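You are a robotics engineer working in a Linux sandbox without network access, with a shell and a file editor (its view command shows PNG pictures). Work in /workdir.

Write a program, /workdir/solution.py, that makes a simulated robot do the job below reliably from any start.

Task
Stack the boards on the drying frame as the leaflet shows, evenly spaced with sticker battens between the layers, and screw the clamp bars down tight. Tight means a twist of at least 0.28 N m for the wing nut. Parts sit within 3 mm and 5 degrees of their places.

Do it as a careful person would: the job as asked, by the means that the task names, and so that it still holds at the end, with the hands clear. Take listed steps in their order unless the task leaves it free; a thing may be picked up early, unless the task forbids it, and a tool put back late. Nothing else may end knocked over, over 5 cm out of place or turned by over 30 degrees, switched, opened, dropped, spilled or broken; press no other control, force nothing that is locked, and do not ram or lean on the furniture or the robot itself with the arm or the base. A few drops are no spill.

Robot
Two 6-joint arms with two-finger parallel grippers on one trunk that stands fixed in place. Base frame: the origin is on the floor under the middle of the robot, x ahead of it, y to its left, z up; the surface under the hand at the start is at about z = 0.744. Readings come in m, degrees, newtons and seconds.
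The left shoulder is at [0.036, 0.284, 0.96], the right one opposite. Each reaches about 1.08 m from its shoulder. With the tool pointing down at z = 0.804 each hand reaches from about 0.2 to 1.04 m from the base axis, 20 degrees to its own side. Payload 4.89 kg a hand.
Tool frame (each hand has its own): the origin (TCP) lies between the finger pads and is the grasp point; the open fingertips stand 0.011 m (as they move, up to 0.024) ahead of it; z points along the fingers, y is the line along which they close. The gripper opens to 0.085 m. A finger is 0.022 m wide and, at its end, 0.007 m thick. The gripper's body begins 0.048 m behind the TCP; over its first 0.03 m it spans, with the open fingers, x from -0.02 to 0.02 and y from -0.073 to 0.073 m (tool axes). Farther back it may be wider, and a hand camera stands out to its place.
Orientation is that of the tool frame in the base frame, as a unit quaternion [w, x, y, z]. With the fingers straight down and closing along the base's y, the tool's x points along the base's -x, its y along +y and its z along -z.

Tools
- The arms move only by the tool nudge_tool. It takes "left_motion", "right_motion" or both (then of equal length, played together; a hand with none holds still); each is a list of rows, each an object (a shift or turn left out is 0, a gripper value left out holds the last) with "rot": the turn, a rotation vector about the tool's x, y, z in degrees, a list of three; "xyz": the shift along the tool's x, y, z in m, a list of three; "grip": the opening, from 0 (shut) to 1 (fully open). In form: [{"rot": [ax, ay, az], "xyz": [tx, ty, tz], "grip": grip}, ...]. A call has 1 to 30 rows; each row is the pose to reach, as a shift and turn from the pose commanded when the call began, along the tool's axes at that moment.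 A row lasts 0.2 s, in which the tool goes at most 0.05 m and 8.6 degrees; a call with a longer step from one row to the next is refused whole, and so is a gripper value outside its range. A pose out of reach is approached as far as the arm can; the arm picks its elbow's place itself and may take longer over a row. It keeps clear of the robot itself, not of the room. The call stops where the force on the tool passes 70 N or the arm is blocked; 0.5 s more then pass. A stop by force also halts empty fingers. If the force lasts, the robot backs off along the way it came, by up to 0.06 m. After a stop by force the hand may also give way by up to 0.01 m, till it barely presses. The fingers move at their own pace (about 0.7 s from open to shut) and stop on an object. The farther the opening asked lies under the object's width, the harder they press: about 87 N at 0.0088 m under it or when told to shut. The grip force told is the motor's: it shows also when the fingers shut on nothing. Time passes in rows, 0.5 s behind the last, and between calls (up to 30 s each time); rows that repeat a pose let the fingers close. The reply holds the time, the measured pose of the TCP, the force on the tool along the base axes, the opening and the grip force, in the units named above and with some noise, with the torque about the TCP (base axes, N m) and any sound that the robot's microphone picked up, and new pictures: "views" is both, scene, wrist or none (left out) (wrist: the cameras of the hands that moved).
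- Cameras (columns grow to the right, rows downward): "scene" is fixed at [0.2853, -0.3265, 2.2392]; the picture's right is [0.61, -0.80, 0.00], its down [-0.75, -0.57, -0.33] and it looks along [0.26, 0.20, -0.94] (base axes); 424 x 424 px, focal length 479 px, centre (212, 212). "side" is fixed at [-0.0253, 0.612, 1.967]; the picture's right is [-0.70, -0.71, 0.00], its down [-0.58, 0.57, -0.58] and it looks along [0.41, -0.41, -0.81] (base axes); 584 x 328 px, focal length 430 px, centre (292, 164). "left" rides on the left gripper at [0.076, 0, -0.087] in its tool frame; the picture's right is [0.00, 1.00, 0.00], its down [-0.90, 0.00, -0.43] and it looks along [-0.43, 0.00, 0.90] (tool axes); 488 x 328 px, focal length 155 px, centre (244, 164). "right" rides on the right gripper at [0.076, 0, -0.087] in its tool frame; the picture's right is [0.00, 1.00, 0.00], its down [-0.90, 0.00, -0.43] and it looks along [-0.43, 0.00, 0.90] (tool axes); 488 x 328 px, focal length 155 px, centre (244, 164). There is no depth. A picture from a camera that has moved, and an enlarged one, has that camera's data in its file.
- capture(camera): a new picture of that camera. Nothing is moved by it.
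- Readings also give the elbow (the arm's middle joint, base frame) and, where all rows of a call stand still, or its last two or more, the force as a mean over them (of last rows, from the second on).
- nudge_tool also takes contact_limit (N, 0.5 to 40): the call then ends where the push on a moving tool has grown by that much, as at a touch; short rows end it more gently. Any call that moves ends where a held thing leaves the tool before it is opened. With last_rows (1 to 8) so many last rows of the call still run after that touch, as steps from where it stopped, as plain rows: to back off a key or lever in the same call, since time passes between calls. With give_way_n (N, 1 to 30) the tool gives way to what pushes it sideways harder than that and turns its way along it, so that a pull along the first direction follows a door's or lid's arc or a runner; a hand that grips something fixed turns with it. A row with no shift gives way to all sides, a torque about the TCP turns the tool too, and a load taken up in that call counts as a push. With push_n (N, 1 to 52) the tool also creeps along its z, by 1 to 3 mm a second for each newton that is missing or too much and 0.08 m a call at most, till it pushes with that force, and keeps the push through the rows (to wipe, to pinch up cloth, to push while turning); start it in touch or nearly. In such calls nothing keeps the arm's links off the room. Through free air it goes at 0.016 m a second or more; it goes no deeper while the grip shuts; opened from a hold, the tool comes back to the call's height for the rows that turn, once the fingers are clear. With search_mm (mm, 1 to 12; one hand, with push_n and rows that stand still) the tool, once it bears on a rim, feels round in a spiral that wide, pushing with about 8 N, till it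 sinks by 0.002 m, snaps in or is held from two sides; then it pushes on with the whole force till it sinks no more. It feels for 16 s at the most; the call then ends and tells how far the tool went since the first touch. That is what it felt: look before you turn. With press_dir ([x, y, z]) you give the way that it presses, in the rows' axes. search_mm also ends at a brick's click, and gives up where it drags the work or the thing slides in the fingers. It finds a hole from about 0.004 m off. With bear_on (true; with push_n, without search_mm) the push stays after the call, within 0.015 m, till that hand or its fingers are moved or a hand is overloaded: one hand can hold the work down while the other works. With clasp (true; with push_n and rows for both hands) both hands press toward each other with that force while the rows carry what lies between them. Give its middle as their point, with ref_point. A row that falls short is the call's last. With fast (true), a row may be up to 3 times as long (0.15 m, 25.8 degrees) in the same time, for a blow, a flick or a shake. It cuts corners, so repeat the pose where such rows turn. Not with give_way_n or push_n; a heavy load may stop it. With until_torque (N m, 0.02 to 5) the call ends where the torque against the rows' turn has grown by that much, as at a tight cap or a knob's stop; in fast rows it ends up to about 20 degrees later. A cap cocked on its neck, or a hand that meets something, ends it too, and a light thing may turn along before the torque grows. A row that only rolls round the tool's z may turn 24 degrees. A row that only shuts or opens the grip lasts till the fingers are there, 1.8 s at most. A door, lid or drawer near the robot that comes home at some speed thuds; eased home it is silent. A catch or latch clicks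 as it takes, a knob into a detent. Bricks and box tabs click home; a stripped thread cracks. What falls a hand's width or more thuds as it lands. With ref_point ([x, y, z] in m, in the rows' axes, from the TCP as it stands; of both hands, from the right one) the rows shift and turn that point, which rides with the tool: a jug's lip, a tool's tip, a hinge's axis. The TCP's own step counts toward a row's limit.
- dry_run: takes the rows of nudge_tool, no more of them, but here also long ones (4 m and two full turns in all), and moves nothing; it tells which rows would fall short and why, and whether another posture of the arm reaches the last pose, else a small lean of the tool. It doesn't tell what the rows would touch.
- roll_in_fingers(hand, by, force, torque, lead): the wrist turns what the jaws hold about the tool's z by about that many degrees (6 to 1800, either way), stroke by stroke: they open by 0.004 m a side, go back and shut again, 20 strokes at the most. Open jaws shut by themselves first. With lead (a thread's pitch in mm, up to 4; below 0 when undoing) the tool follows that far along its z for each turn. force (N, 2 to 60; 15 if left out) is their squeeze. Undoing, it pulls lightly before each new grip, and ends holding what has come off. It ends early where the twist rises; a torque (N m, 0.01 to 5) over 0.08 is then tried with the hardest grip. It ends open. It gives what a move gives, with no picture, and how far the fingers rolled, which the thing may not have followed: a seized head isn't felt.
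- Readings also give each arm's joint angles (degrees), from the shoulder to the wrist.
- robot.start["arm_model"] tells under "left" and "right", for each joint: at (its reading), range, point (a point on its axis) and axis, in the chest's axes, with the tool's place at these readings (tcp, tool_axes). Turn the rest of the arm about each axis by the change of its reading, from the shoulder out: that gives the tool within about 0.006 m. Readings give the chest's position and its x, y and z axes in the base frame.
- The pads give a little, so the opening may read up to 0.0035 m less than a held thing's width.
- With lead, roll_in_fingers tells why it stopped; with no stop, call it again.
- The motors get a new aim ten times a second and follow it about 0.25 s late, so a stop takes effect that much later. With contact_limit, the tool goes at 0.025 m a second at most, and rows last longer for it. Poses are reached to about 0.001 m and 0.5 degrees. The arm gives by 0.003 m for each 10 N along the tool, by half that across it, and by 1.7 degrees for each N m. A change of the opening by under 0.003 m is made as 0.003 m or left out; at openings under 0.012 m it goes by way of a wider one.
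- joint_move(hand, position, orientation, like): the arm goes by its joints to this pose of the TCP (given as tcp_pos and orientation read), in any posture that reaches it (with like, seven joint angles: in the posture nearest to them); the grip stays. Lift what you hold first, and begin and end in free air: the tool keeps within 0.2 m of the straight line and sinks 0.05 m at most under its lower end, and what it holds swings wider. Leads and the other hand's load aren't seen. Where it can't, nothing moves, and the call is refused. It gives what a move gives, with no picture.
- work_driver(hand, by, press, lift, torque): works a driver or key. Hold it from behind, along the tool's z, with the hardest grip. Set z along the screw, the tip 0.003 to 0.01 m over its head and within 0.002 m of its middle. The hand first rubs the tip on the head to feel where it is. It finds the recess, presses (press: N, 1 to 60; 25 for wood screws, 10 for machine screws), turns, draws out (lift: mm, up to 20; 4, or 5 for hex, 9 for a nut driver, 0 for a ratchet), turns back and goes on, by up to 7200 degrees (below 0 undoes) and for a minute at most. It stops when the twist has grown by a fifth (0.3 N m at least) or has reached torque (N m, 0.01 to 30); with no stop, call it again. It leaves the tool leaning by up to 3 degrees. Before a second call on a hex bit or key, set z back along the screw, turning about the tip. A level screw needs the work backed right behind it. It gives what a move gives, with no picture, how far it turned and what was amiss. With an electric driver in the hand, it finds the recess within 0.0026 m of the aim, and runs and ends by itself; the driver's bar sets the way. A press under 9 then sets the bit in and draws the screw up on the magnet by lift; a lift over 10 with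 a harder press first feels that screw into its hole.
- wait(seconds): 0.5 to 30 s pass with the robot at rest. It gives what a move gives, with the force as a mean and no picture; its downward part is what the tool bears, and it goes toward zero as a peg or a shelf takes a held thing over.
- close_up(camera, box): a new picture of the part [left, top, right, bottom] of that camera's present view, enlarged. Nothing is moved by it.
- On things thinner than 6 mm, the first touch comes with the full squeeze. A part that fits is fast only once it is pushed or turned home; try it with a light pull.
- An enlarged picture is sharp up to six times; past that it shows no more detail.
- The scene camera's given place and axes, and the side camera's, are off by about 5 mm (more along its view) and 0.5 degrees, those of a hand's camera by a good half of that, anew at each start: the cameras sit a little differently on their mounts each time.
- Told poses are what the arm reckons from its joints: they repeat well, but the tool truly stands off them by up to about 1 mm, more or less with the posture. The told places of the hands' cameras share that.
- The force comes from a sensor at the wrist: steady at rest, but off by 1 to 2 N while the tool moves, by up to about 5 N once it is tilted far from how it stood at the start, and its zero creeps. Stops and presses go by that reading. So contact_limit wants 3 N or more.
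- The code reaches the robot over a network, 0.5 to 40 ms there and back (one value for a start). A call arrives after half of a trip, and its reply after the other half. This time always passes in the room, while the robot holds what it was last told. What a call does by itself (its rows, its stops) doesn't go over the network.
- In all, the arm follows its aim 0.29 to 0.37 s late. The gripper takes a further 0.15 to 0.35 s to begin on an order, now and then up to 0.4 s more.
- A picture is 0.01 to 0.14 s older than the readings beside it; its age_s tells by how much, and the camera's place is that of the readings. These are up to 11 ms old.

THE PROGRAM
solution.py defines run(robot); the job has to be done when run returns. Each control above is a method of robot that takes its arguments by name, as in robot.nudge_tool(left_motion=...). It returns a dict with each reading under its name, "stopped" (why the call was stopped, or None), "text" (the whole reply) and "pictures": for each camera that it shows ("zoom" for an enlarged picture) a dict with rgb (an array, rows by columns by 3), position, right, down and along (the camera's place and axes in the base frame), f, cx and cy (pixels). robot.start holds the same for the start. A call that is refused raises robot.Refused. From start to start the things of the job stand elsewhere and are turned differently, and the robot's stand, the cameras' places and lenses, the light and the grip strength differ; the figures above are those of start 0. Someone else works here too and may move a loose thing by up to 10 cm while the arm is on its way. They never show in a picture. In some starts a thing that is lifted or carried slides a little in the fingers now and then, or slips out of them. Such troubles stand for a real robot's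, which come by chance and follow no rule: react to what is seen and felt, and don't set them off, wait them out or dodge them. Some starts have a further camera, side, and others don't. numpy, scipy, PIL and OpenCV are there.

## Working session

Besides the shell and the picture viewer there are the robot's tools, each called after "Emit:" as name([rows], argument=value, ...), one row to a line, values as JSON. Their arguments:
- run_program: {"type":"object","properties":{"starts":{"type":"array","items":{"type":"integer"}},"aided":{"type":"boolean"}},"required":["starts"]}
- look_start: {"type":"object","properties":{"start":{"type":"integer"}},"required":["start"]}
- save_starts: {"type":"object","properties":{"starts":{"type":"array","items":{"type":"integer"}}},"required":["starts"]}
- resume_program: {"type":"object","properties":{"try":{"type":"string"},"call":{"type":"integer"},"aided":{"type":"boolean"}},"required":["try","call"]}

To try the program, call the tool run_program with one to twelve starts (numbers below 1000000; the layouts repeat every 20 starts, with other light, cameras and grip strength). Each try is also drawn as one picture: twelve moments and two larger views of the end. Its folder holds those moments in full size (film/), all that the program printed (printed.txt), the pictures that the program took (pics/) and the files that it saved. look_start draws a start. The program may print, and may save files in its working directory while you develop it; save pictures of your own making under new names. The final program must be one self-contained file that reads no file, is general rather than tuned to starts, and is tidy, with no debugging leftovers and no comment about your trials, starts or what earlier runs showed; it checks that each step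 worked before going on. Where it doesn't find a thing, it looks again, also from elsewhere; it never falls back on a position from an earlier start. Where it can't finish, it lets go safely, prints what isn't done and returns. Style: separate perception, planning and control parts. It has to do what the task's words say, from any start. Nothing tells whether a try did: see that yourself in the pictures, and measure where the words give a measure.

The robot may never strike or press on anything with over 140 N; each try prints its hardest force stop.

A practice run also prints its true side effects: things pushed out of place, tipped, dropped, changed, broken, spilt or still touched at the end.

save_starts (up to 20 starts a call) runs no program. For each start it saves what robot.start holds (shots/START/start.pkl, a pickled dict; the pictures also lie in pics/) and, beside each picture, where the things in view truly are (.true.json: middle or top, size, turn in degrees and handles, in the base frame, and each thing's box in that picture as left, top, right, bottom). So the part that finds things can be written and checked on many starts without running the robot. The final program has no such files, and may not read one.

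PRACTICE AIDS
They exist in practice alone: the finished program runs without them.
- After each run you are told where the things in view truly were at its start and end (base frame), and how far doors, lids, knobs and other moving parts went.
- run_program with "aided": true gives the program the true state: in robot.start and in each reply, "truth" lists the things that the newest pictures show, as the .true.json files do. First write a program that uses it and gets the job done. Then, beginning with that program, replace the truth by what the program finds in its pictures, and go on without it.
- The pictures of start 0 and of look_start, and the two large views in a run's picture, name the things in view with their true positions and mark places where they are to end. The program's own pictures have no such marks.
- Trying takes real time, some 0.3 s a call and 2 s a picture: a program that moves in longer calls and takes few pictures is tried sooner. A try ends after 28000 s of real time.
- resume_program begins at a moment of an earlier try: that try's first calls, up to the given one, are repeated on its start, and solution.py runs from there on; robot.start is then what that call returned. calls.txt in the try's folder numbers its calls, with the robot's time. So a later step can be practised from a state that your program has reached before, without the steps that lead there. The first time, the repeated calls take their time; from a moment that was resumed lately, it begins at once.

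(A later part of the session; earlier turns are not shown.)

```bash
cd /workdir && ls && wc -l src/* dev/* && cat src/a_head.py src/b_geom.py src/c_models.py
```

```text
dev
pics
runs
shots
solution.py
src
start0
tmp
    16 src/a_head.py
   152 src/b_geom.py
   125 src/c_models.py
   167 src/d_see.py
   276 src/e_find.py
   173 src/f_plan.py
   149 src/g_control.py
   374 src/h_job.py
    61 dev/base0.py
    32 dev/base1.py
     2 dev/build.sh
    34 dev/col.py
    33 dev/debug.py
    18 dev/e1.py
    22 dev/e2.py
    31 dev/e3.py
    29 dev/e4.py
    30 dev/e5.py
    26 dev/e6.py
    15 dev/e7.py
    24 dev/m1.py
     5 dev/m2.py
    30 dev/m3.py
    35 dev/m4.py
    17 dev/m5.py
    81 dev/meas.py
    14 dev/mont.py
    39 dev/off.py
    14 dev/pic.py
    13 dev/t1.py
    24 dev/t2.py
    20 dev/t2b.py
     8 dev/t3.py
    15 dev/t4.py
  2104 total
"""Build the drying stack: boards, sticker battens, clamp bars and wing nuts.

The file has five parts: geometry and models, perception, planning, control, and the job itself.
Lengths are in metres and angles in degrees; a pose is a 4 x 4 matrix.
"""
import copy
import itertools
from dataclasses import dataclass
from functools import lru_cache

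import cv2
import numpy as np
from scipy import ndimage
from scipy.spatial.distance import cdist
from scipy.spatial.transform import Rotation


# ======================================================================================
# Geometry
# ======================================================================================

UP = np.array([0.0, 0.0, 1.0])


def make_pose(position=(0, 0, 0), axes=None):
    pose = np.eye(4)
    pose[:3, 3] = position
    if axes is not None:
        pose[:3, :3] = axes
    return pose


def shift(x=0.0, y=0.0, z=0.0):
    return make_pose((x, y, z))


def turn(x=0.0, y=0.0, z=0.0):
    """The pose that turns by a rotation vector."""
    return make_pose(axes=cv2.Rodrigues(np.radians([x, y, z]))[0])


def step_pose(step):
    """The pose for three shifts and three turns."""
    return shift(*step[:3]) @ turn(*step[3:])


def inverse(pose):
    return make_pose(-pose[:3, :3].T @ pose[:3, 3], pose[:3, :3].T)


def apply(pose, points):
    return np.asarray(points) @ pose[:3, :3].T + pose[:3, 3]


def rotation_vector(pose):
    return np.degrees(Rotation.from_matrix(pose[:3, :3]).as_rotvec())


def heading(vector):
    return np.degrees(np.arctan2(vector[1], vector[0]))


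def wrap(angle, period=360.0):
    return (angle + period / 2) % period - period / 2


def unit(vector):
    return vector / np.maximum(np.linalg.norm(vector, axis=-1, keepdims=True), 1e-12)


def angle_between(a, b):
    return np.degrees(np.arccos(np.clip(unit(a) @ unit(b), -1, 1)))


def flat_distance(a, b):
    """The distance of two poses, seen from above."""
    return np.linalg.norm(a[:2, 3] - b[:2, 3])


def circle(radius, centre=(0, 0), count=24):
    angles = np.arange(count) * 2 * np.pi / count
    return np.c_[np.cos(angles), np.sin(angles)] * radius + centre


class Prism:
    """A convex outline (anticlockwise), drawn out along z and then posed."""

    def __init__(self, outline, bottom, top, pose=np.eye(4), round_wall=False):
        outline = np.asarray(outline, float)
        count = len(outline)
        low = apply(pose, np.c_[outline, np.full(count, bottom)])
        high = apply(pose, np.c_[outline, np.full(count, top)])
        axis = pose[:3, 2]
        walls = unit(np.cross(np.roll(low, -1, 0) - low, axis))
        self.corners = np.vstack([low, high])
        self.normals = np.vstack([walls, -axis, axis])
        self.offsets = np.r_[(walls * low).sum(1), -axis @ low[0], axis @ high[0]]
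        self.edges = []  # start, end, the normals of both faces, seen only as an outline
        for i in range(count):
            after = (i + 1) % count
            self.edges += [(low[i], low[after], walls[i], -axis, False),
                           (high[i], high[after], walls[i], axis, False),
                           (low[i], high[i], walls[i - 1], walls[i], round_wall)]

    def clearance(self, points):
        """A lower bound for each point's distance; negative inside."""
        return (points @ self.normals.T - self.offsets).max(1)

    def hides(self, points, eye, margin):
        """Which points have the prism, grown by the margin, between them and the eye."""
        outside = points @ self.normals.T - self.offsets - margin
        slope = (eye - points) @ self.normals.T
        slope = np.where(np.abs(slope) < 1e-12, 1e-12, slope)
        crossing = -outside / slope
        enter = np.where(slope < 0, crossing, 0).max(1)
        leave = np.where(slope > 0, crossing, 1).min(1)
        return enter < leave


def block(x, y, z, pose=np.eye(4)):
    """A box, from its three (low, high) spans."""
    return Prism([(x[0], y[0]), (x[1], y[0]), (x[1], y[1]), (x[0], y[1])], *z, pose)


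def cylinder(radius, z, centre=(0, 0), pose=np.eye(4), count=24):
    return Prism(circle(radius, centre, count), *z, pose, round_wall=True)


def span(size, middle=0.0):
    return middle - size / 2, middle + size / 2


def hole_rim(radius, centre, z, normal):
    """The edges of a round hole in a level face."""
    ring = np.c_[circle(radius, centre), np.full(24, z)]
    return [(a, b, normal, normal, False) for a, b in zip(ring, np.roll(ring, -1, 0))]


class Shape:
    """A rigid thing made of prisms, with points spread along its edges."""

    def __init__(self, prisms, rims=(), spacing=0.005):
        self.prisms = prisms
        self.corners = np.vstack([prism.corners for prism in prisms])
        rows = []
        for start, end, face_a, face_b, outline in itertools.chain(rims, *(p.edges for p in prisms)):
            length = np.linalg.norm(end - start)
            count = int(max(1, length / spacing, min(16, 2.5 * length / spacing)))
            for share in (np.arange(count) + 0.5) / count:
                rows.append(np.r_[start + share * (end - start), (end - start) / length, face_a, face_b, outline])
        rows = np.array(rows)
        self.points, self.tangents, self.face_a, self.face_b = np.split(rows[:, :12], 4, axis=1)
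        self.outline_only = rows[:, 12] > 0

    def clearance(self, points):
        return np.min([prism.clearance(points) for prism in self.prisms], axis=0)

    def hides(self, points, eye, margin):
        return np.any([prism.hides(points, eye, margin) for prism in self.prisms], axis=0)

    def edges_seen_from(self, eye):
        """The indices of the edge points that show from a place in the shape's own frame."""
        rays = unit(eye - self.points)
        facing_a, facing_b = (rays * self.face_a).sum(1), (rays * self.face_b).sum(1)
        plain = np.maximum(facing_a, facing_b) > 0.3  # the edges of a face that is only grazed run together
        index = np.flatnonzero(np.where(self.outline_only, facing_a * facing_b < 0, plain))
        return index[~self.hides(self.points[index], eye, -1e-4)]



# ======================================================================================
# Models
# ======================================================================================

ROD_X, ROD_Y, ROD_TOP = 0.110, 0.105, 0.160  # in the frame's axes: x along the boards, z from the table
RODS = [(x, y) for x in (-ROD_X, ROD_X) for y in (-ROD_Y, ROD_Y)]
STRIP_Y, STRIP_WIDTH, STRIP_TOP = 0.080, 0.040, 0.010
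BEARER_TOP = 0.046
BOARD_PITCH = 0.062
BOSS_RADIUS, BOSS_HEIGHT = 0.009, 0.011
WING = np.array([(7.3, 2.5), (11, 2.5), (20.9, 11.8), (20.9, 18.9), (18.1, 21.7), (12.1, 20.8), (6.1, 11)]) / 1000
FULL_GAP = 0.085


@dataclass(frozen=True, eq=False)
class Kind:
    """A sort of part. Its origin is the middle of its underside, and it is gripped along its y."""
    name: str
    length: float
    width: float
    height: float
    shape: Shape
    wood: str = ""


@dataclass(eq=False)
class Body:
    shape: Shape
    pose: np.ndarray
    kind: Kind = None

    @property
    def position(self):
        return self.pose[:3, 3]

    @property
    def corners(self):
        return apply(self.pose, self.shape.corners)

    @property
    def points(self):
        return apply(self.pose, self.shape.points)

    def carried_by(self, pose):
        """This body, given in the axes of something that has that pose."""
        return self.at(pose @ self.pose)

    def at(self, pose):
        return Body(self.shape, pose, self.kind)

    def clearance(self, points):
        return self.shape.clearance(apply(inverse(self.pose), points))

    def hides(self, points, eye, margin):
        back = inverse(self.pose)
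        return self.shape.hides(apply(back, points), apply(back, eye), margin)


def part(kind, pose):
    return Body(kind.shape, pose, kind)


def timber_kind(name, wood, length, width, height, holes=()):
    rims = [edge for x in holes for edge in hole_rim(0.005, (x, 0), height, UP)]
    return Kind(name, length, width, height, Shape([block(span(length), span(width), (0, height))], rims), wood)


def nut_kind():
    wings = [Prism(WING, -0.0016, 0.0016, turn(z=side) @ turn(x=90)) for side in (-90, 90)]
    rims = hole_rim(0.0042, (0, 0), BOSS_HEIGHT, UP) + hole_rim(0.0042, (0, 0), 0, -UP)
    shape = Shape([cylinder(BOSS_RADIUS, (0, BOSS_HEIGHT))] + wings, rims, spacing=0.004)
    return Kind("wing nut", 2 * BOSS_RADIUS, 2 * WING[:, 0].max(), WING[:, 1].max(), shape)


def frame_shape():
    prisms = [block(span(0.30), span(STRIP_WIDTH, y), (0, STRIP_TOP)) for y in (-STRIP_Y, STRIP_Y)]
    prisms += [block(span(0.04, x), span(0.25), (STRIP_TOP, BEARER_TOP)) for x in (-ROD_X, ROD_X)]
    for rod in RODS:
        prisms += [cylinder(0.004, (BEARER_TOP, ROD_TOP - 0.002), rod, count=12),
                   cylinder(0.003, (ROD_TOP - 0.002, ROD_TOP), rod, count=12)]
    return Shape(prisms)


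def fingertip(gap):
    """How far the fingertips stand ahead of the TCP at an opening."""
    return np.sqrt(0.0572 ** 2 - (gap / 2 - 0.005) ** 2) - 0.0327


@lru_cache(maxsize=64)
def jaws_shape(gap):
    tip, pad = fingertip(gap), gap / 2
    finger = [(pad, tip - 0.045), (pad + 0.033, tip - 0.045), (pad + 0.013, tip - 0.005), (pad, tip - 0.005)]
    links = [(0.005, -0.082), (0.069, -0.082), (pad + 0.033, tip - 0.045), (pad, tip - 0.045)]
    prisms = [block(span(0.04), span(0.05), (-0.082, -0.05))]
    for side in (turn(z=-90) @ turn(x=90), turn(z=90) @ turn(x=90)):
        prisms += [block((pad, pad + 0.008), (tip - 0.038, tip), span(0.022), side),
                   Prism(finger, -0.009, 0.009, side), Prism(links, -0.02, 0.02, side)]
    return Shape(prisms, spacing=0.008)


DARK, ORANGE, PALE = (timber_kind(f"{wood} board", wood, 0.30, 0.042, 0.018) for wood in ("dark", "orange", "pale"))
BATTEN = timber_kind("sticker batten", "pale", 0.25, 0.024, 0.014, holes=(-ROD_Y, ROD_Y))
BAR = timber_kind("clamp bar", "dark", 0.25, 0.032, 0.022, holes=(-ROD_Y, ROD_Y))
BOARDS = (DARK, ORANGE, PALE)
NUT = nut_kind()
FRAME = frame_shape()
HOUSING = Shape([block((-0.054, 0.038), span(0.076), (-0.15, -0.084)),  # the gripper's motor and the hand camera
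                 block((0.066, 0.099), span(0.028), (-0.125, -0.085))], spacing=0.008)


def leaflet_layers():
    """The timber of the stack in the leaflet's order, posed in the frame's axes."""
    layers, height = [], BEARER_TOP
    for kind in (DARK, BATTEN, ORANGE, BATTEN, PALE, BAR):
        if kind in BOARDS:
            layers.append([part(kind, shift(0, y, height)) for y in (0, BOARD_PITCH, -BOARD_PITCH)])
        else:
            layers.append([part(kind, shift(x, 0, height) @ turn(z=90)) for x in (-ROD_X, ROD_X)])
        height += kind.height
    return layers, height


LAYERS, STACK_TOP = leaflet_layers()
```

```bash
cd /workdir && cat src/d_see.py src/e_find.py
```

```text
# ======================================================================================
# Perception: fitting models to the edges in pictures
# ======================================================================================

class View:
    """A picture with its camera's pose, and the bodies that screen parts of it."""

    def __init__(self, picture, correction=np.eye(4), screens=()):
        self.image = cv2.GaussianBlur(picture["rgb"].astype(np.float32), (0, 0), 0.8)
        left, _, right = np.linalg.svd(np.c_[picture["right"], picture["down"], picture["along"]])
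        self.pose = make_pose(picture["position"], left @ right) @ correction
        self.focal = picture["f"]
        self.centre = np.array([picture["cx"], picture["cy"]]) - 0.5
        self.size = np.array(self.image.shape[1::-1])
        self.screens = list(screens)

    @property
    def eye(self):
        return self.pose[:3, 3]

    def project(self, points):
        seen = apply(inverse(self.pose), points)
        return seen[:, :2] / np.maximum(seen[:, 2:], 1e-3) * self.focal + self.centre

    def shows(self, points, others=()):
        pixels = self.project(points)
        shown = ((pixels > 3) & (pixels < self.size - 4)).all(1)
        for body, margin in [(screen, 0.003) for screen in self.screens] + [(other, -0.0007) for other in others]:
            shown[shown] = ~body.hides(points[shown], self.eye, margin)
        return shown

    def sample(self, pixels):
        """The colours at a two-dimensional array of pixels."""
        pixels = np.clip(pixels, -1, self.size).astype(np.float32)
        return cv2.remap(self.image, pixels, None, cv2.INTER_CUBIC, borderMode=cv2.BORDER_REPLICATE)

    def corrected(self, correction):
        view = copy.copy(self)
        view.pose = self.pose @ correction
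        return view


class EdgeTrace:
    """The picture's contrast across a body's visible edges, and how the edges move with the unknowns.

    The twelve unknowns are a step of the body and a step of the camera, each in units of its freedom.
    """
    STEP = 0.5

    def __init__(self, view, body, others, freedom, spread):
        index = body.shape.edges_seen_from(apply(inverse(body.pose), view.eye))
        index = index[view.shows(apply(body.pose, body.shape.points[index]), others)]
        self.count = len(index)
        if not self.count:
            return
        to_camera = inverse(view.pose) @ body.pose
        self.points = body.shape.points[index]
        seen = apply(to_camera, self.points)
        pixels = view.project(apply(body.pose, self.points))
        along = unit(view.project(apply(body.pose, self.points + 1e-4 * body.shape.tangents[index])) - pixels)
        across = along[:, ::-1] * (-1, 1)
        self.pixels_per_metre = view.focal / seen[:, 2]
        pull = np.c_[across, -(across * seen[:, :2]).sum(1) / seen[:, 2]] * self.pixels_per_metre[:, None]
        own = pull @ to_camera[:3, :3]
        self.slopes = freedom * np.c_[own, np.radians(np.cross(self.points, own)),
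                                      -pull, -np.radians(np.cross(seen, pull))]
        self.reach = int(np.clip(2.5 * spread * np.percentile(np.linalg.norm(self.slopes, axis=1), 85), 2, 60))
        offsets = np.arange(-self.reach - 2, self.reach + 2.1, self.STEP)
        lines = pixels[:, None] + offsets[:, None] * across[:, None]
        colours = np.mean([view.sample(lines + aside * along[:, None]) for aside in (-1.5, 0, 1.5)], axis=0)
        before, after = colours[:, :-4], colours[:, 4:]
        self.contrast = np.linalg.norm(after - before, axis=2) / (np.linalg.norm(after + before, axis=2) / 2 + 40)
        self.offsets = offsets[2:-2]

    def merits(self, steps, slack):
        """How much contrast the edges would lie on after each step; slack is a share of the reach."""
        merit = self.contrast / (self.contrast + 0.1)
        merit = ndimage.gaussian_filter1d(merit, slack * self.reach / self.STEP, axis=1, mode="constant")
        merit[:, [0, -1]] = 0
        columns = np.rint((steps @ self.slopes.T - self.offsets[0]) / self.STEP).astype(int)
        return merit[np.arange(self.count), np.clip(columns, 0, len(self.offsets) - 1)].sum(1)

    def nearest_edges(self):
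        """For each point the offset of the likeliest edge in pixels, and its distinctness from 0 to 1."""
        before, here, after = self.contrast[:, :-2], self.contrast[:, 1:-1], self.contrast[:, 2:]
        offsets = self.offsets[1:-1]
        appeal = np.sqrt(here) * np.exp(-(offsets / self.reach) ** 2) * ((here >= before) & (here > after))
        best = np.arange(self.count), appeal.argmax(1)
        bend = np.minimum(before[best] - 2 * here[best] + after[best], -1e-9)
        between = np.clip((before[best] - after[best]) / (2 * bend), -1, 1)
        distinct = np.clip((here[best] - 0.015) / 0.04, 0, 1) * (appeal[best] > 0)
        return offsets[best[1]] + self.STEP * between, distinct


@dataclass
class Fit:
    body: Body
    support: float  # the share of the visible edges that the pictures bear out
    correction: np.ndarray


def fit_edges(views, body, freedom, others=(), camera_freedom=np.zeros(6), search=True):
    """Moves a body, and the camera if that is free, till its edges lie on those in the pictures.

    A freedom holds the likely errors along and about the body's (or the camera's) own axes.
    """
    freedom = np.r_[freedom, camera_freedom]
    total, correction, support = np.zeros(12), np.eye(4), 0.0
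    for stage, spread in enumerate((1.0, 0.3, 0.15, 0.05)):
        traces = [EdgeTrace(view.corrected(correction), body, others, freedom, spread) for view in views]
        traces = [trace for trace in traces if trace.count]
        if sum(trace.count for trace in traces) < 15:
            return Fit(body, 0.0, correction)
        if stage == 0 and search:
            step = searched_step(traces)
        else:
            step, support = solved_step(traces, total)
        total += step
        body = body.at(body.pose @ step_pose((step * freedom)[:6]))
        correction = correction @ step_pose((step * freedom)[6:])
    return Fit(body, support, correction)


def searched_step(traces):
    scatter = np.random.default_rng(0).normal(size=(2500, 12)) * np.any(traces[0].slopes, axis=0)
    best = scatter[0] = np.zeros(12)
    for spread in (1.0, 0.35, 0.12):
        steps = best + spread * scatter
        merits = sum(trace.merits(steps, 0.06 * spread) for trace in traces)
        best = steps[np.argmax(merits * np.exp(-0.005 * (steps ** 2).sum(1)))]
    return best


def solved_step(traces, total):
    slopes = np.vstack([trace.slopes for trace in traces])
    offsets, distinct = np.hstack([trace.nearest_edges() for trace in traces])
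    leeway = np.hstack([0.5 + 0.0002 * trace.pixels_per_metre for trace in traces])
    reach = np.hstack([np.full(trace.count, trace.reach) for trace in traces])
    step = np.zeros(12)
    for _ in range(8):
        weights = distinct / (1 + ((offsets - slopes @ step) / np.maximum(0.7 * leeway, reach / 5)) ** 2)
        step = np.linalg.solve(slopes.T @ (slopes * weights[:, None]) + np.eye(12),
                               slopes.T @ (weights * offsets) - total)
    return step, np.mean(distinct * (np.abs(offsets - slopes @ step) < 1.6 * leeway))


def freedom_of(level=0.0, height=0.0, yaw=0.0, tilt=0.0):
    return np.array([level, level, height, tilt, tilt, yaw])


def calibrate_camera(views, frame):
    """The frame's pose and a hand camera's mounting error, from views of the frame from several sides."""
    singles = [fit_edges([view], frame, freedom_of(0.008, 0.007, 1.0)).body for view in views]
    singles = [fit_edges([view], body, freedom_of(0.002, 0.004, 0.5, 0.3)).body for view, body in zip(views, singles)]
    rows = np.vstack([np.c_[np.eye(3), -view.pose[:3, :3]] for view in views] + [0.05 * np.eye(6)[3:]])
    places = np.hstack([body.position for body in singles] + [np.zeros(3)])
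    solution = np.linalg.lstsq(rows, places, rcond=None)[0]
    yaw = heading(np.median([body.pose[:3, 0] for body in singles], axis=0))
    fit = Fit(frame.at(shift(*solution[:3]) @ turn(z=yaw)), 0.0, shift(*solution[3:]))
    for _ in range(2):
        before = fit.correction
        fit = fit_edges([view.corrected(before) for view in views], fit.body, freedom_of(0.001, 0.002, 0.3),
                        camera_freedom=freedom_of(0.001, 0.002, 0.3, 0.3), search=False)
        fit.correction = before @ fit.correction
    return fit


# ======================================================================================
# Perception: finding things
# ======================================================================================

WORK_AREA = np.array([(0.12, -0.85), (1.15, 0.85)])


class TopMap:
    """A level plane as pictures show it, seen from straight above, in logarithmic colours."""

    def __init__(self, views, area, height, cell, others=()):
        self.origin, self.height, self.cell = np.array(area[0]), height, cell
        x, y = np.meshgrid(*(np.arange(low, high, cell) for low, high in zip(*area)))
        self.points = np.dstack([x, y, np.full_like(x, height)])
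        total, count = np.zeros(self.points.shape, np.float32), np.zeros(x.shape, np.float32)
        coarse = self.points[1::3, 1::3]
        for view in views:
            shown = view.shows(coarse.reshape(-1, 3), others).reshape(coarse.shape[:2])
            shown = cv2.resize(shown.astype(np.float32), x.shape[::-1]) > 0.9
            total += view.sample(view.project(self.points.reshape(-1, 3)).reshape(*x.shape, 2)) * shown[..., None]
            count += shown
        self.known = count > 0
        self.colours = np.log(np.maximum(total, 0) / np.maximum(count, 1)[..., None] + 8)
        self.table_colour = commonest(self.colours[self.known]) if self.known.any() else np.zeros(3)
        self.colours = ((self.colours - self.table_colour) * self.known[..., None]).astype(np.float32)

    def colour_beside(self, bodies):
        """The colour of the table near these bodies, clear of their shadows."""
        points, colours = self.points[self.known][::7], self.colours[self.known][::7]
        gaps = np.min([body.clearance(points) for body in bodies] + [np.ones(len(points))], axis=0)
        beside = (gaps > 0.015) & (gaps < 0.08)
        return self.table_colour + (commonest(colours[beside]) if beside.any() else 0)

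    def scan(self, feature, score, least, step=2.0):
        """The places where a pattern of boxes scores well, best first, as (score, pose).

        The score gets a function for the feature's mean over a box (x, y, length, width) of the pattern.
        """
        rows, columns = feature.shape
        best, best_yaw = np.full(feature.shape, -np.inf, np.float32), np.zeros(feature.shape)
        for yaw in np.arange(0, 180, step):
            warp = cv2.getRotationMatrix2D((columns / 2, rows / 2), yaw, 1)
            size = (np.abs(warp[:, :2]) @ (columns, rows)).astype(int)
            warp[:, 2] += (size - (columns, rows)) / 2
            scores = score(self.box_means(cv2.warpAffine(feature, warp, tuple(size))))
            scores = cv2.warpAffine(scores, warp, (columns, rows), flags=cv2.WARP_INVERSE_MAP | cv2.INTER_LINEAR)
            best_yaw[scores > best] = yaw
            best = np.maximum(best, scores)
        return [(best[at], shift(*self.points[at]) @ turn(z=best_yaw[at])) for at in self.peaks(best, least, 0.02)]

    def box_means(self, feature):
        rows, columns = feature.shape
        rim = int(0.2 / self.cell)

        @lru_cache(maxsize=None)
        def blurred(*size):
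            means = cv2.blur(feature, tuple(int(side / self.cell / 2) * 2 + 1 for side in size))
            return cv2.copyMakeBorder(means, rim, rim, rim, rim, cv2.BORDER_CONSTANT)

        def mean(x, y, length, width):
            column, row = rim + round(x / self.cell), rim + round(y / self.cell)
            return blurred(length, width)[row:row + rows, column:column + columns]

        return mean

    def peaks(self, scores, least, apart):
        tops = (scores == ndimage.maximum_filter(scores, int(2 * apart / self.cell))) & (scores > least)
        return sorted(zip(*np.nonzero(tops)), key=lambda at: -scores[at])


def commonest(colours):
    """The colour that most of the others lie close to."""
    colours = colours[::max(1, len(colours) // 1500)]
    tints = np.c_[colours[:, 0] - colours[:, 1], colours[:, 1] - colours[:, 2], colours[:, 1] / 6]
    close = cdist(tints, tints) < 0.04
    return colours[close[close.sum(1).argmax()]].mean(0)


def area_round(position, radius):
    return np.array([position[:2] - radius, position[:2] + radius])


def find_frame(views, area, table):
    """Finds the frame by its two green strips."""
    def strips(mean):
        pieces = [mean(x, y, 0.055, 0.03) - np.maximum(mean(x, y - 0.04, 0.055, 0.02), mean(x, y + 0.04, 0.055, 0.02))
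                  for x in (-0.055, 0, 0.055) for y in (-STRIP_Y, STRIP_Y)]
        return (np.min(pieces, axis=0) + np.mean(pieces, axis=0)) / 2

    top = TopMap(views, area, table + STRIP_TOP, 0.004)
    fits = []
    for _, pose in top.scan(top.colours[..., 1] - top.colours[..., 0], strips, 0.08, step=3.0)[:3]:
        fit = fit_edges(views, Body(FRAME, shift(z=-STRIP_TOP) @ pose), freedom_of(0.006, 0.008, 2.0))
        fits.append(fit_edges(views, fit.body, freedom_of(0.003, 0.005, 0.7)))
    return max(fits, key=lambda fit: fit.support, default=None)


def plank_score(kind):
    """Scores a rectangle of the kind's size that is more like wood than what lies all round it."""
    third, core = kind.length / 3 - 0.004, kind.width - 0.008

    def score(mean):
        sides = [mean(x, 0, third, core) - mean(x, side * (kind.width / 2 + 0.007), third, 0.006)
                 for x in (-third, 0, third) for side in (-1, 1)]
        ends = [mean(end * (kind.length / 2 - 0.007), 0, 0.008, core)
                - mean(end * (kind.length / 2 + 0.008), 0, 0.008, core) for end in (-1, 1)]
        sides, ends = (sum(np.log(np.maximum(step, 0.02)) for step in steps) / len(steps) for steps in (sides, ends))
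        return np.exp(0.55 * sides + 0.45 * ends)

    return score


def face_grid(body, grown, height, rows):
    """Points in rows along a piece of timber, whose outline is grown or shrunk first."""
    x, y = np.meshgrid(np.linspace(*span(body.kind.length + 2 * grown), 30),
                       np.linspace(*span(body.kind.width + 2 * grown), rows))
    return apply(body.pose, np.c_[x.ravel(), y.ravel(), np.full(x.size, height)])


def top_face(body):
    return face_grid(body, -0.005, body.kind.height, 3)


def share_shown(views, body, others=()):
    points = face_grid(body, 0.004, body.kind.height, 2)
    return np.any([view.shows(points, others) for view in views], axis=0).mean()


def colours_at(views, points, others=()):
    colours = [view.sample(view.project(points)[None])[0][view.shows(points, others)] for view in views]
    return np.log(np.maximum(np.vstack(colours), 0) + 8)


def overlap(a, b):
    """Whether two parts claim the same room."""
    return (b.clearance(face_grid(a, -0.004, a.kind.height / 2, 3)) < 0).mean() > 0.1


def share_like(colours, colour):
    off = colours - colour
    return np.mean((np.abs(off[:, 0] - off[:, 2]) < 0.15) & (np.abs(off[:, 0]) < 0.2))


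def both_ends_seen(views, body, colour, others=()):
    """Whether the wood's colour is seen to stop just where the body does."""
    def colours_across(x, heights):
        points = [(x, y, z) for y in np.linspace(-0.007, 0.007, 7) for z in heights]
        return colours_at(views, apply(body.pose, points), others)

    for end in (-1, 1):
        inside = colours_across(end * (body.kind.length / 2 - 0.006), [body.kind.height])
        outside = colours_across(end * (body.kind.length / 2 + 0.006), [0, body.kind.height])
        if not (len(inside) and len(outside) and share_like(inside, colour) > 0.6 > share_like(outside, colour)):
            return False
    return True


class Palette:
    """Tells the kinds of timber apart by their size and by their colour beside the table's."""
    TINT = np.array([[1, 1, 1], [0, -1, 0], [-1, 0, 0]])  # red less blue, red less green, red
    SCATTER = np.array([0.09, 0.04, 0.11])
    WOODS = {"dark": (0.35, 0.24, -0.06), "orange": (0.47, 0.20, 0.43), "pale": (0.11, 0.0, 0.44)}

    def __init__(self):
        self.tints = {kind: np.array(self.WOODS[kind.wood]) for kind in BOARDS + (BATTEN, BAR)}

    def oddness(self, kind, colour):
        return np.linalg.norm((colour @ self.TINT - self.tints[kind]) / self.SCATTER)

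    def kind_like(self, kind, colour):
        return min(BOARDS, key=lambda board: self.oddness(board, colour)) if kind in BOARDS else kind

    def learn(self, finds):
        for kind in self.tints:
            colours = [find.colour for find in finds if find.body.kind is kind]
            if len(colours) > 1:
                self.tints[kind] = np.median(colours, axis=0) @ self.TINT


@dataclass
class Find:
    body: Body
    merit: float
    whole: bool = True
    colour: np.ndarray = None


def find_planks(views, area, table, palette, others=()):
    """The pieces of timber that lie on the table, best first."""
    top = TopMap(views, area, table + 0.017, 0.0025, others)
    woodiness = top.colours @ np.float32([1.4, 0, -1])
    finds = []
    for kind in (PALE, BATTEN, BAR):
        for score, pose in top.scan(woodiness, plank_score(kind), 0.14)[:25]:
            guess = part(kind, shift(z=-0.017) @ pose)
            if share_shown(views, guess, others) > 0.6:
                fit = fit_edges(views, guess, (0.003, 0.0015, 0, 0, 0, 0.8), others)
                colours = colours_at(views, top_face(fit.body), others)
                colour = np.median(colours, axis=0)
                if share_like(colours, colour) > 0.8:
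                    merit = score * np.sqrt(fit.support) * share_like(colours, colour) ** 2
                    finds.append(Find(fit.body, merit, both_ends_seen(views, fit.body, colour, others), colour))
    table_colour = top.colour_beside([find.body for find in without_overlaps(finds)])
    for find in finds:
        find.colour = find.colour - table_colour
        find.body = part(palette.kind_like(find.body.kind, find.colour), find.body.pose)
    return without_overlaps([find for find in finds if palette.oddness(find.body.kind, find.colour) < 4.5])


def without_overlaps(finds):
    kept = []
    for find in sorted(finds, key=lambda find: -find.merit):
        if not any(overlap(find.body, other.body) for other in kept):
            kept.append(find)
    return kept


def resting_nut(position, yaw, upright, floor, roll=0.0):
    """A nut on a level floor; one on its side has its wings toward the yaw."""
    pose = shift(*position[:2], floor) @ turn(z=yaw)
    return part(NUT, pose if upright else pose @ shift(z=BOSS_RADIUS) @ turn(y=90) @ turn(z=roll))


def stands_upright(nut):
    return nut.pose[2, 2] > 0.7


def nut_pattern(yaw, upright, cell):
    """The faces of a resting nut that look up, and so mirror the sky."""
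    half = round(0.028 / cell)
    x, y = np.meshgrid(*[np.arange(-3 * half - 1, 3 * half + 2) * cell / 3] * 2)
    ahead, aside, _ = apply(turn(z=-yaw), np.c_[x.ravel(), y.ravel(), np.zeros(x.size)]).T
    if upright:
        radius = np.hypot(ahead, aside)
        bright = (radius > 0.0042) & ((radius < BOSS_RADIUS) | (np.abs(ahead) < 0.0016) & (radius < NUT.width / 2))
    else:
        bright = NUT.shape.clearance(np.c_[np.zeros(x.size), aside, ahead + BOSS_HEIGHT]) < 0
    return cv2.GaussianBlur(bright.reshape(x.shape).astype(np.float32), (0, 0), 0.004 / cell)[1::3, 1::3]


def find_nuts(views, area, floor, others=()):
    """The nuts that rest on a level floor, best first."""
    top = TopMap(views, area, floor + BOSS_HEIGHT, 0.0015, others)
    shine = top.colours @ np.float32([-0.6, 0, 1.2])
    rests = [(yaw, False) for yaw in range(0, 360, 15)] + [(yaw, True) for yaw in range(0, 180, 15)]
    likeness, best_rest = np.zeros(shine.shape, np.float32), np.zeros(shine.shape, int)
    for index, rest in enumerate(rests):
        pattern = nut_pattern(*rest, top.cell)
        near = cv2.dilate(np.float32(pattern > 0.3), np.ones((7, 7)))
        pattern = (pattern - pattern[near > 0].mean()) * near / pattern[near > 0].std()
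        mean, square, match = (cv2.filter2D(image, -1, kernel / near.sum())
                               for image, kernel in ((shine, near), (shine ** 2, near), (shine, pattern)))
        match /= np.sqrt(np.maximum(square - mean ** 2, 0) + 0.08 ** 2)
        best_rest[match > likeness] = index
        likeness = np.maximum(likeness, match)
    finds = []
    for at in top.peaks(likeness, 0.55, 0.016)[:12]:
        yaw, upright = rests[best_rest[at]]
        origin = apply(shift(*top.points[at]) @ turn(z=yaw), (0 if upright else -BOSS_HEIGHT, 0, 0))
        fit = fit_resting_nut(views, resting_nut(origin, yaw, upright, floor), floor, others)
        finds.append(Find(fit.body, likeness[at] * np.sqrt(fit.support)))
    return sorted((find for find in finds if find.merit > 0.52), key=lambda find: -find.merit)


def fit_resting_nut(views, nut, floor, others=()):
    for spread in (1.0, 0.4):
        if stands_upright(nut):
            fit = fit_edges(views, nut, spread * freedom_of(0.001, 0, 15), others)
        else:
            fit = fit_edges(views, nut, spread * np.array([0, 0.001, 0.001, 5, 0, 12]), others)
            fit.body = resting_nut(fit.body.position, heading(fit.body.pose[:3, 2]), False, floor,
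                                   np.degrees(np.arcsin(fit.body.pose[2, 1])))
        nut = fit.body
    return fit
```

```bash
cd /workdir && cat src/f_plan.py src/g_control.py
```

```text
# ======================================================================================
# Planning
# ======================================================================================

ROLL_LIMIT = 168.0
WING_TIP_HEIGHT = 0.0153  # where the pads meet the wings, above the nut's underside


def tool_down(position, yaw):
    """The tool pointing straight down, with its x axis and so its camera toward the yaw."""
    return shift(*position) @ turn(z=yaw) @ turn(x=180)


def raised(pose, height):
    return shift(z=height) @ pose


def straight_path(start, goal, pace=0.04, swing=8.0):
    way, rotation = goal[:3, 3] - start[:3, 3], rotation_vector(inverse(start) @ goal)
    count = int(max(np.linalg.norm(way) / pace, np.linalg.norm(rotation) / swing)) + 1
    return [shift(*share * way) @ start @ turn(*share * rotation) for share in np.arange(1, count + 1) / count]


class Reach:
    """Where an arm gets in its elbow-up posture."""

    def __init__(self, model, chest):
        points, axes = np.array(model["point"]), np.array(model["axis"])
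        self.base = points[0] + chest
        self.side_step = (points[5] - points[0]) @ axes[1]
        self.longest = sum(np.linalg.norm(np.cross(points[b] - points[a], axes[1])) for a, b in ((1, 3), (3, 4)))
        self.wrist_link = abs((model["tcp"] - points[5]) @ axes[5])
        self.tool_length = abs((model["tcp"] - points[5]) @ axes[6])

    def wrist(self, pose):
        """The middles of the wrist's three housings, from the tool inward."""
        outer = apply(pose, (0, 0, -self.tool_length))
        spoke = (outer - self.base)[:2]
        bearing = heading(spoke) - np.degrees(np.arcsin(np.clip(self.side_step / np.linalg.norm(spoke), -1, 1)))
        sideways = turn(z=bearing)[:3, 1]
        middle = outer - self.wrist_link * unit(np.cross(pose[:3, 2], sideways))
        return np.array([outer, middle, middle - self.side_step * sideways])

    def roll(self, pose):
        """The last joint's angle about the tool's z."""
        outer, middle, _ = self.wrist(pose)
        return -heading((middle - outer) @ pose[:3, :3])

    def strain(self, pose):
        """How far a pose is too distant (positive) or too near (negative); 0 if it is in reach."""
        outer, _, inner = self.wrist(pose) - self.base
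        too_near = min(np.linalg.norm(outer[:2]) - 0.22, np.linalg.norm(inner) - 0.14, 0)
        return too_near or max(np.linalg.norm(inner) - self.longest + 0.006, 0)

    def allows(self, pose):
        return not self.strain(pose) and abs(self.roll(pose)) < ROLL_LIMIT

    def within(self, pose):
        """The pose, shifted toward or away from the arm's base till it is in reach."""
        outward = unit((pose[:3, 3] - self.base) * (1, 1, 0))
        for _ in range(60):
            if not self.strain(pose):
                break
            pose = shift(*-0.015 * np.sign(self.strain(pose)) * outward) @ pose
        return pose

    def arc(self, start, goal):
        """A path round the arm's base, on which the last joint turns the way that its range allows."""
        ends = np.array([(np.hypot(*spoke[:2]), heading(spoke), spoke[2])
                         for spoke in (start[:3, 3] - self.base, goal[:3, 3] - self.base)])
        roll = self.roll(goal) - self.roll(start)
        rest = rotation_vector(inverse(start) @ goal @ turn(z=-roll))

        def pose_at(share):
            radius, bearing, height = ends[0] + share * (ends[1] - ends[0])
            axes = (start @ turn(*share * rest) @ turn(z=share * roll))[:3, :3]
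            return make_pose(self.base + apply(turn(z=bearing), (radius, 0, height)), axes)

        steps = [inverse(pose_at(share)) @ pose_at(share + 0.1) for share in np.arange(10) / 10]
        count = int(10 * max(max(np.linalg.norm(step[:3, 3]) / 0.04, np.linalg.norm(rotation_vector(step)) / 8)
                             for step in steps)) + 1
        return [pose_at(share) for share in np.arange(1, count + 1) / count]

    def route(self, start, goal, ceiling, load=None):
        """Up till the fingers and their load are over the ceiling, across, and down to the goal."""
        def aloft(pose):
            lowest = min(pose[2, 3] - 0.025, load.carried_by(pose).corners[:, 2].min() if load else np.inf)
            return self.within(raised(pose, max(0, ceiling - lowest)))

        return straight_path(start, aloft(start)) + self.arc(aloft(start), aloft(goal)) + straight_path(aloft(goal), goal)

    def lookout(self, point, yaw, start, back=0.0):
        """A pose at a point, or so far back from it, along the yaw or against it: whichever turns the wrist less."""
        poses = [self.within(tool_down(point, yaw + flip) @ shift(x=-back)) for flip in (0, 180)]
        return min(poses, key=lambda pose: (abs(self.roll(pose)) > 145, abs(self.roll(pose) - self.roll(start))))


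def room_between(a, b, enough=0.03):
    """The clearance of two bodies, or `enough` if it is more."""
    room = enough
    for one, other in ((a, b), (b, a)):
        points, corners = one.points, other.corners
        points = points[((points > corners.min(0) - enough) & (points < corners.max(0) + enough)).all(1)]
        if len(points):
            room = min(room, other.clearance(points).min())
    return room


def room_for_hand(reach, pose, gap, obstacles, table):
    """How far the hand stays from the obstacles on its way straight down to a pose."""
    wrist, housing = reach.wrist(pose), Body(HOUSING, pose)
    rooms = [wrist[:, 2].min() - table - 0.07, housing.corners[:, 2].min() - table - 0.005]
    for body in obstacles:
        rooms += [body.clearance(wrist).min() - 0.07, room_between(housing, body)]
        rooms += [room_between(Body(jaws_shape(gap), raised(pose, height)), body) for height in (0, 0.04)]
    return min(rooms)


@dataclass
class Grasp:
    hold: np.ndarray  # the tool's pose in the part's axes
    opening: float
    cost: float


def timber_grasps(kind):
    """Grasps across a piece of timber, plainest first.

    A drilled piece is taken off its middle, so that the hand camera sees one hole.
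    """
    depth = min(kind.height - 0.003, 0.015) if kind not in BOARDS else 0.012
    places = (0, 0.02, -0.02, 0.045, -0.045, 0.07, -0.07) if kind in BOARDS else (0.025, 0.045, 0.07)
    grasps = []
    for flip, along, pitch, roll in itertools.product((0, 180), places, (0, 15, -15, 30, -30), (0, 5, -5, 9, -9, 13, -13)):
        rise = 0.011 * abs(np.sin(np.radians(pitch))) + (kind.width / 2 + 0.008) * abs(np.sin(np.radians(roll)))
        hold = (turn(z=flip) @ shift(along, 0, max(kind.height - depth, rise + 0.002)) @ turn(x=180 + roll)
                @ turn(y=pitch) @ shift(z=-fingertip(kind.width)))
        cost = abs(along - places[0]) / 0.04 + abs(pitch) / 10 + abs(roll) / 2
        grasps += [Grasp(hold, kind.width + 2 * slack, cost + extra) for slack, extra in ((0.007, 0), (0.0035, 0.8))
                   if not (roll and extra)]
    return sorted(grasps, key=lambda grasp: grasp.cost)


def squared_up(load):
    """A load as the closed pads leave it: midway between them and square to them."""
    middle = apply(load.pose, (0, 0, load.kind.height / 2)) * (1, 0, 1)
    across = np.array([0, np.sign(load.pose[1, 1]), 0])
    along = unit(load.pose[:3, 0] * (1, 0, 1))
    return load.at(make_pose(middle, np.c_[along, across, np.cross(along, across)]) @ shift(z=-load.kind.height / 2))


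def nut_grasps(nut):
    """Grasps by the wing tips. For a nut on its side the wrist and its camera lean toward the wings."""
    if stands_upright(nut):
        ways = [(flip, 0, 0, 0.0073, 0) for flip in (0, 180)]
    else:
        flip = 0 if nut.pose[2, 0] < 0 else 180
        ways = [(flip, 70, 0.003, 0.005, 0), (flip, 90, 0, 0.007, 1)]
    return [Grasp(turn(z=flip) @ shift(z=WING_TIP_HEIGHT) @ turn(x=180) @ turn(y=lean)
                  @ shift(-aside, 0, depth - fingertip(NUT.width)), NUT.width + 2 * slack, cost + extra)
            for flip, lean, aside, depth, cost in ways for slack, extra in ((0.006, 0), (0.003, 0.6))]


def standing_release(load, nut):
    """The tool's pose for standing a held nut on the table.

    A nut taken on its side is let go still leaning a little, on the rim of its boss, and settles by itself.
    """
    lean = heading(load.pose[2, [2, 0]] * (-1, 1))
    spared = np.sign(lean) * max(abs(lean) - 30, 0) / 2
    return nut.pose @ shift(z=BOSS_RADIUS * abs(np.sin(np.radians(spared)))) @ turn(y=spared) @ inverse(load.pose)


# ======================================================================================
# Control
# ======================================================================================

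class Setback(Exception):
    """A step went wrong in a way that another try may mend."""


class Camera:
    def __init__(self, robot, name, arm=None):
        self.robot, self.name, self.arm = robot, name, arm
        self.first = View(robot.start["pictures"][name])
        self.mount = inverse(arm.pose) @ self.first.pose if arm else None
        self.correction = np.eye(4)

    def enlarge(self, middle, share):
        """A new view of that share of the whole picture."""
        half = self.first.size * np.clip(share, 1 / 6, 1) / 2
        middle = np.clip(middle, half, self.first.size - half)
        reply = self.robot.close_up(camera=self.name, box=np.rint([*middle - half, *middle + half]).astype(int).tolist())
        screens = [Body(jaws_shape(round(self.arm.gap, 3)), self.arm.pose)] if self.arm else []
        return View(reply["pictures"]["zoom"], self.correction, screens)

    def view_of(self, points, margin):
        """A new view that just holds these points and a margin round them."""
        now = self.arm.pose @ self.mount if self.arm else self.first.pose
        whole = self.first.corrected(inverse(self.first.pose) @ now @ self.correction)
        points = np.vstack([points + (*offset, 0) for offset in circle(margin, count=8)])
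        pixels = np.clip(whole.project(points), 0, whole.size)
        return self.enlarge((pixels.min(0) + pixels.max(0)) / 2, max(np.ptp(pixels, axis=0) / whole.size))

    def tiles(self):
        return [self.enlarge(self.first.size * corner, 0.54) for corner in itertools.product((0, 1), repeat=2)]


class Arm:
    """One arm: its readings, the pose last commanded (aim), and what it holds, in the tool's axes (load)."""

    def __init__(self, robot, name):
        self.robot, self.name = robot, name
        self.reach = Reach(robot.start["arm_model"][name], robot.start["chest position"])
        self.read(robot.start)
        self.aim, self.load = self.pose, None
        self.camera = Camera(robot, name, self)
        self.rest_pose = tool_down(self.reach.base + (0.24, 0.38 * np.sign(self.reach.base[1]), 0.19), 180)

    def read(self, reply):
        w, x, y, z = reply[f"{self.name}_orientation"]
        self.pose = make_pose(reply[f"{self.name}_tcp_pos"], Rotation.from_quat([x, y, z, w]).as_matrix())
        self.gap = reply[f"{self.name}_finger_gap"]
        self.force = np.array(reply[f"{self.name}_contact_force"])
        self.torque = np.array(reply[f"{self.name}_wrist_torque"])

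    @property
    def held(self):
        return self.load.carried_by(self.pose)

    def nudge(self, rows, **options):
        """Plays rows; returns why they were cut short, or None."""
        reply = self.robot.nudge_tool(**{f"{self.name}_motion": rows}, **options)
        self.read(reply)
        self.aim = self.aim @ shift(*rows[-1].get("xyz", ())) @ turn(*rows[-1].get("rot", ()))
        stopped = reply["stopped"] or ("a pose was out of reach" if "out of reach" in reply["text"] else None)
        if stopped:
            self.aim = self.pose
        if self.load and self.gap < self.load.kind.width - 0.0045:
            lost, self.load = self.held, None
            raise Dropped(lost)
        return stopped

    def rows_for(self, path):
        rows, last = [], np.zeros(3)
        for pose in path:
            step = inverse(self.aim) @ pose
            short = rotation_vector(step)
            last = min(short, short - 360 * unit(short), key=lambda rotation: np.linalg.norm(rotation - last))
            rows.append({"xyz": step[:3, 3].tolist(), "rot": last.tolist()})
        return rows

    def can_follow(self, paths):
        """Asks the robot whether these paths, one after the other, are in reach and clear of itself."""
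        count = 30 // len(paths)
        poses = [path[int(index)] for path in paths for index in np.linspace(0, len(path) - 1, count + 1)[1:]]
        return "fall short" not in self.robot.dry_run(**{f"{self.name}_motion": self.rows_for(poses)})["text"]

    def follow(self, path, gap=None, **options):
        for first in range(0, len(path), 29):
            rows = self.rows_for(path[first:first + 29])
            if gap is not None:
                rows[0]["grip"] = gap / FULL_GAP
            stopped = self.nudge(rows + rows[-1:], **options)
            if stopped:
                return stopped
        return None

    def go(self, path, gap=None):
        """Follows a path through free air."""
        stopped = self.follow(path, gap)
        if stopped:
            raise Setback(stopped)

    def move(self, goal, pace=0.04, gap=None):
        self.go(straight_path(self.aim, goal, pace), gap)

    def lower_to(self, height, pace, limit=5.0):
        """Lowers the tool gently, past brief touches; tells whether it got there without bearing on anything."""
        free, goal = self.force[2], raised(self.aim, height - self.pose[2, 3])
        for _ in range(4):
            if not self.follow(straight_path(self.aim, goal, pace), contact_limit=limit):
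                return True
            if self.force[2] - free > 0.6 * limit or self.pose[2, 3] < height + 0.001:
                break
        return self.pose[2, 3] < height + 0.001

    def trim(self, goal):
        """Takes out what the joints' friction leaves between the tool and its goal."""
        for _ in range(2):
            error = inverse(self.pose) @ goal
            if np.linalg.norm(error[:3, 3]) < 0.0005 and np.linalg.norm(rotation_vector(error)) < 0.25:
                break
            self.move(self.aim @ error, pace=0.003)

    def set_gap(self, gap):
        self.nudge([{"grip": min(gap / FULL_GAP, 1.0)}])

    def take(self, body):
        squeeze = 0.0058 if body.kind is NUT else 0.008
        self.set_gap(body.kind.width - squeeze)
        if not -0.004 < self.gap - body.kind.width < 0.003:
            raise Setback(f"the fingers did not close on the {body.kind.name}")
        self.load = squared_up(body.carried_by(inverse(self.pose)))

    def let_go(self, slack):
        width, self.load = self.load.kind.width, None
        self.set_gap(width + 2 * slack)

    def roll(self, angle, swing, sink=0.0, gap=None, **options):
        """Turns the tool about its own axis."""
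        count = int(np.ceil(abs(angle) / swing))
        rows = [{"rot": [0, 0, angle * i / count], "xyz": [0, 0, sink * i / count]} for i in range(1, count + 1)]
        return self.nudge(([{"grip": gap / FULL_GAP}] if gap else []) + rows, **options)


class Dropped(Setback):
    def __init__(self, body):
        super().__init__(f"the {body.kind.name} slipped out of the fingers")
        self.body = body
```

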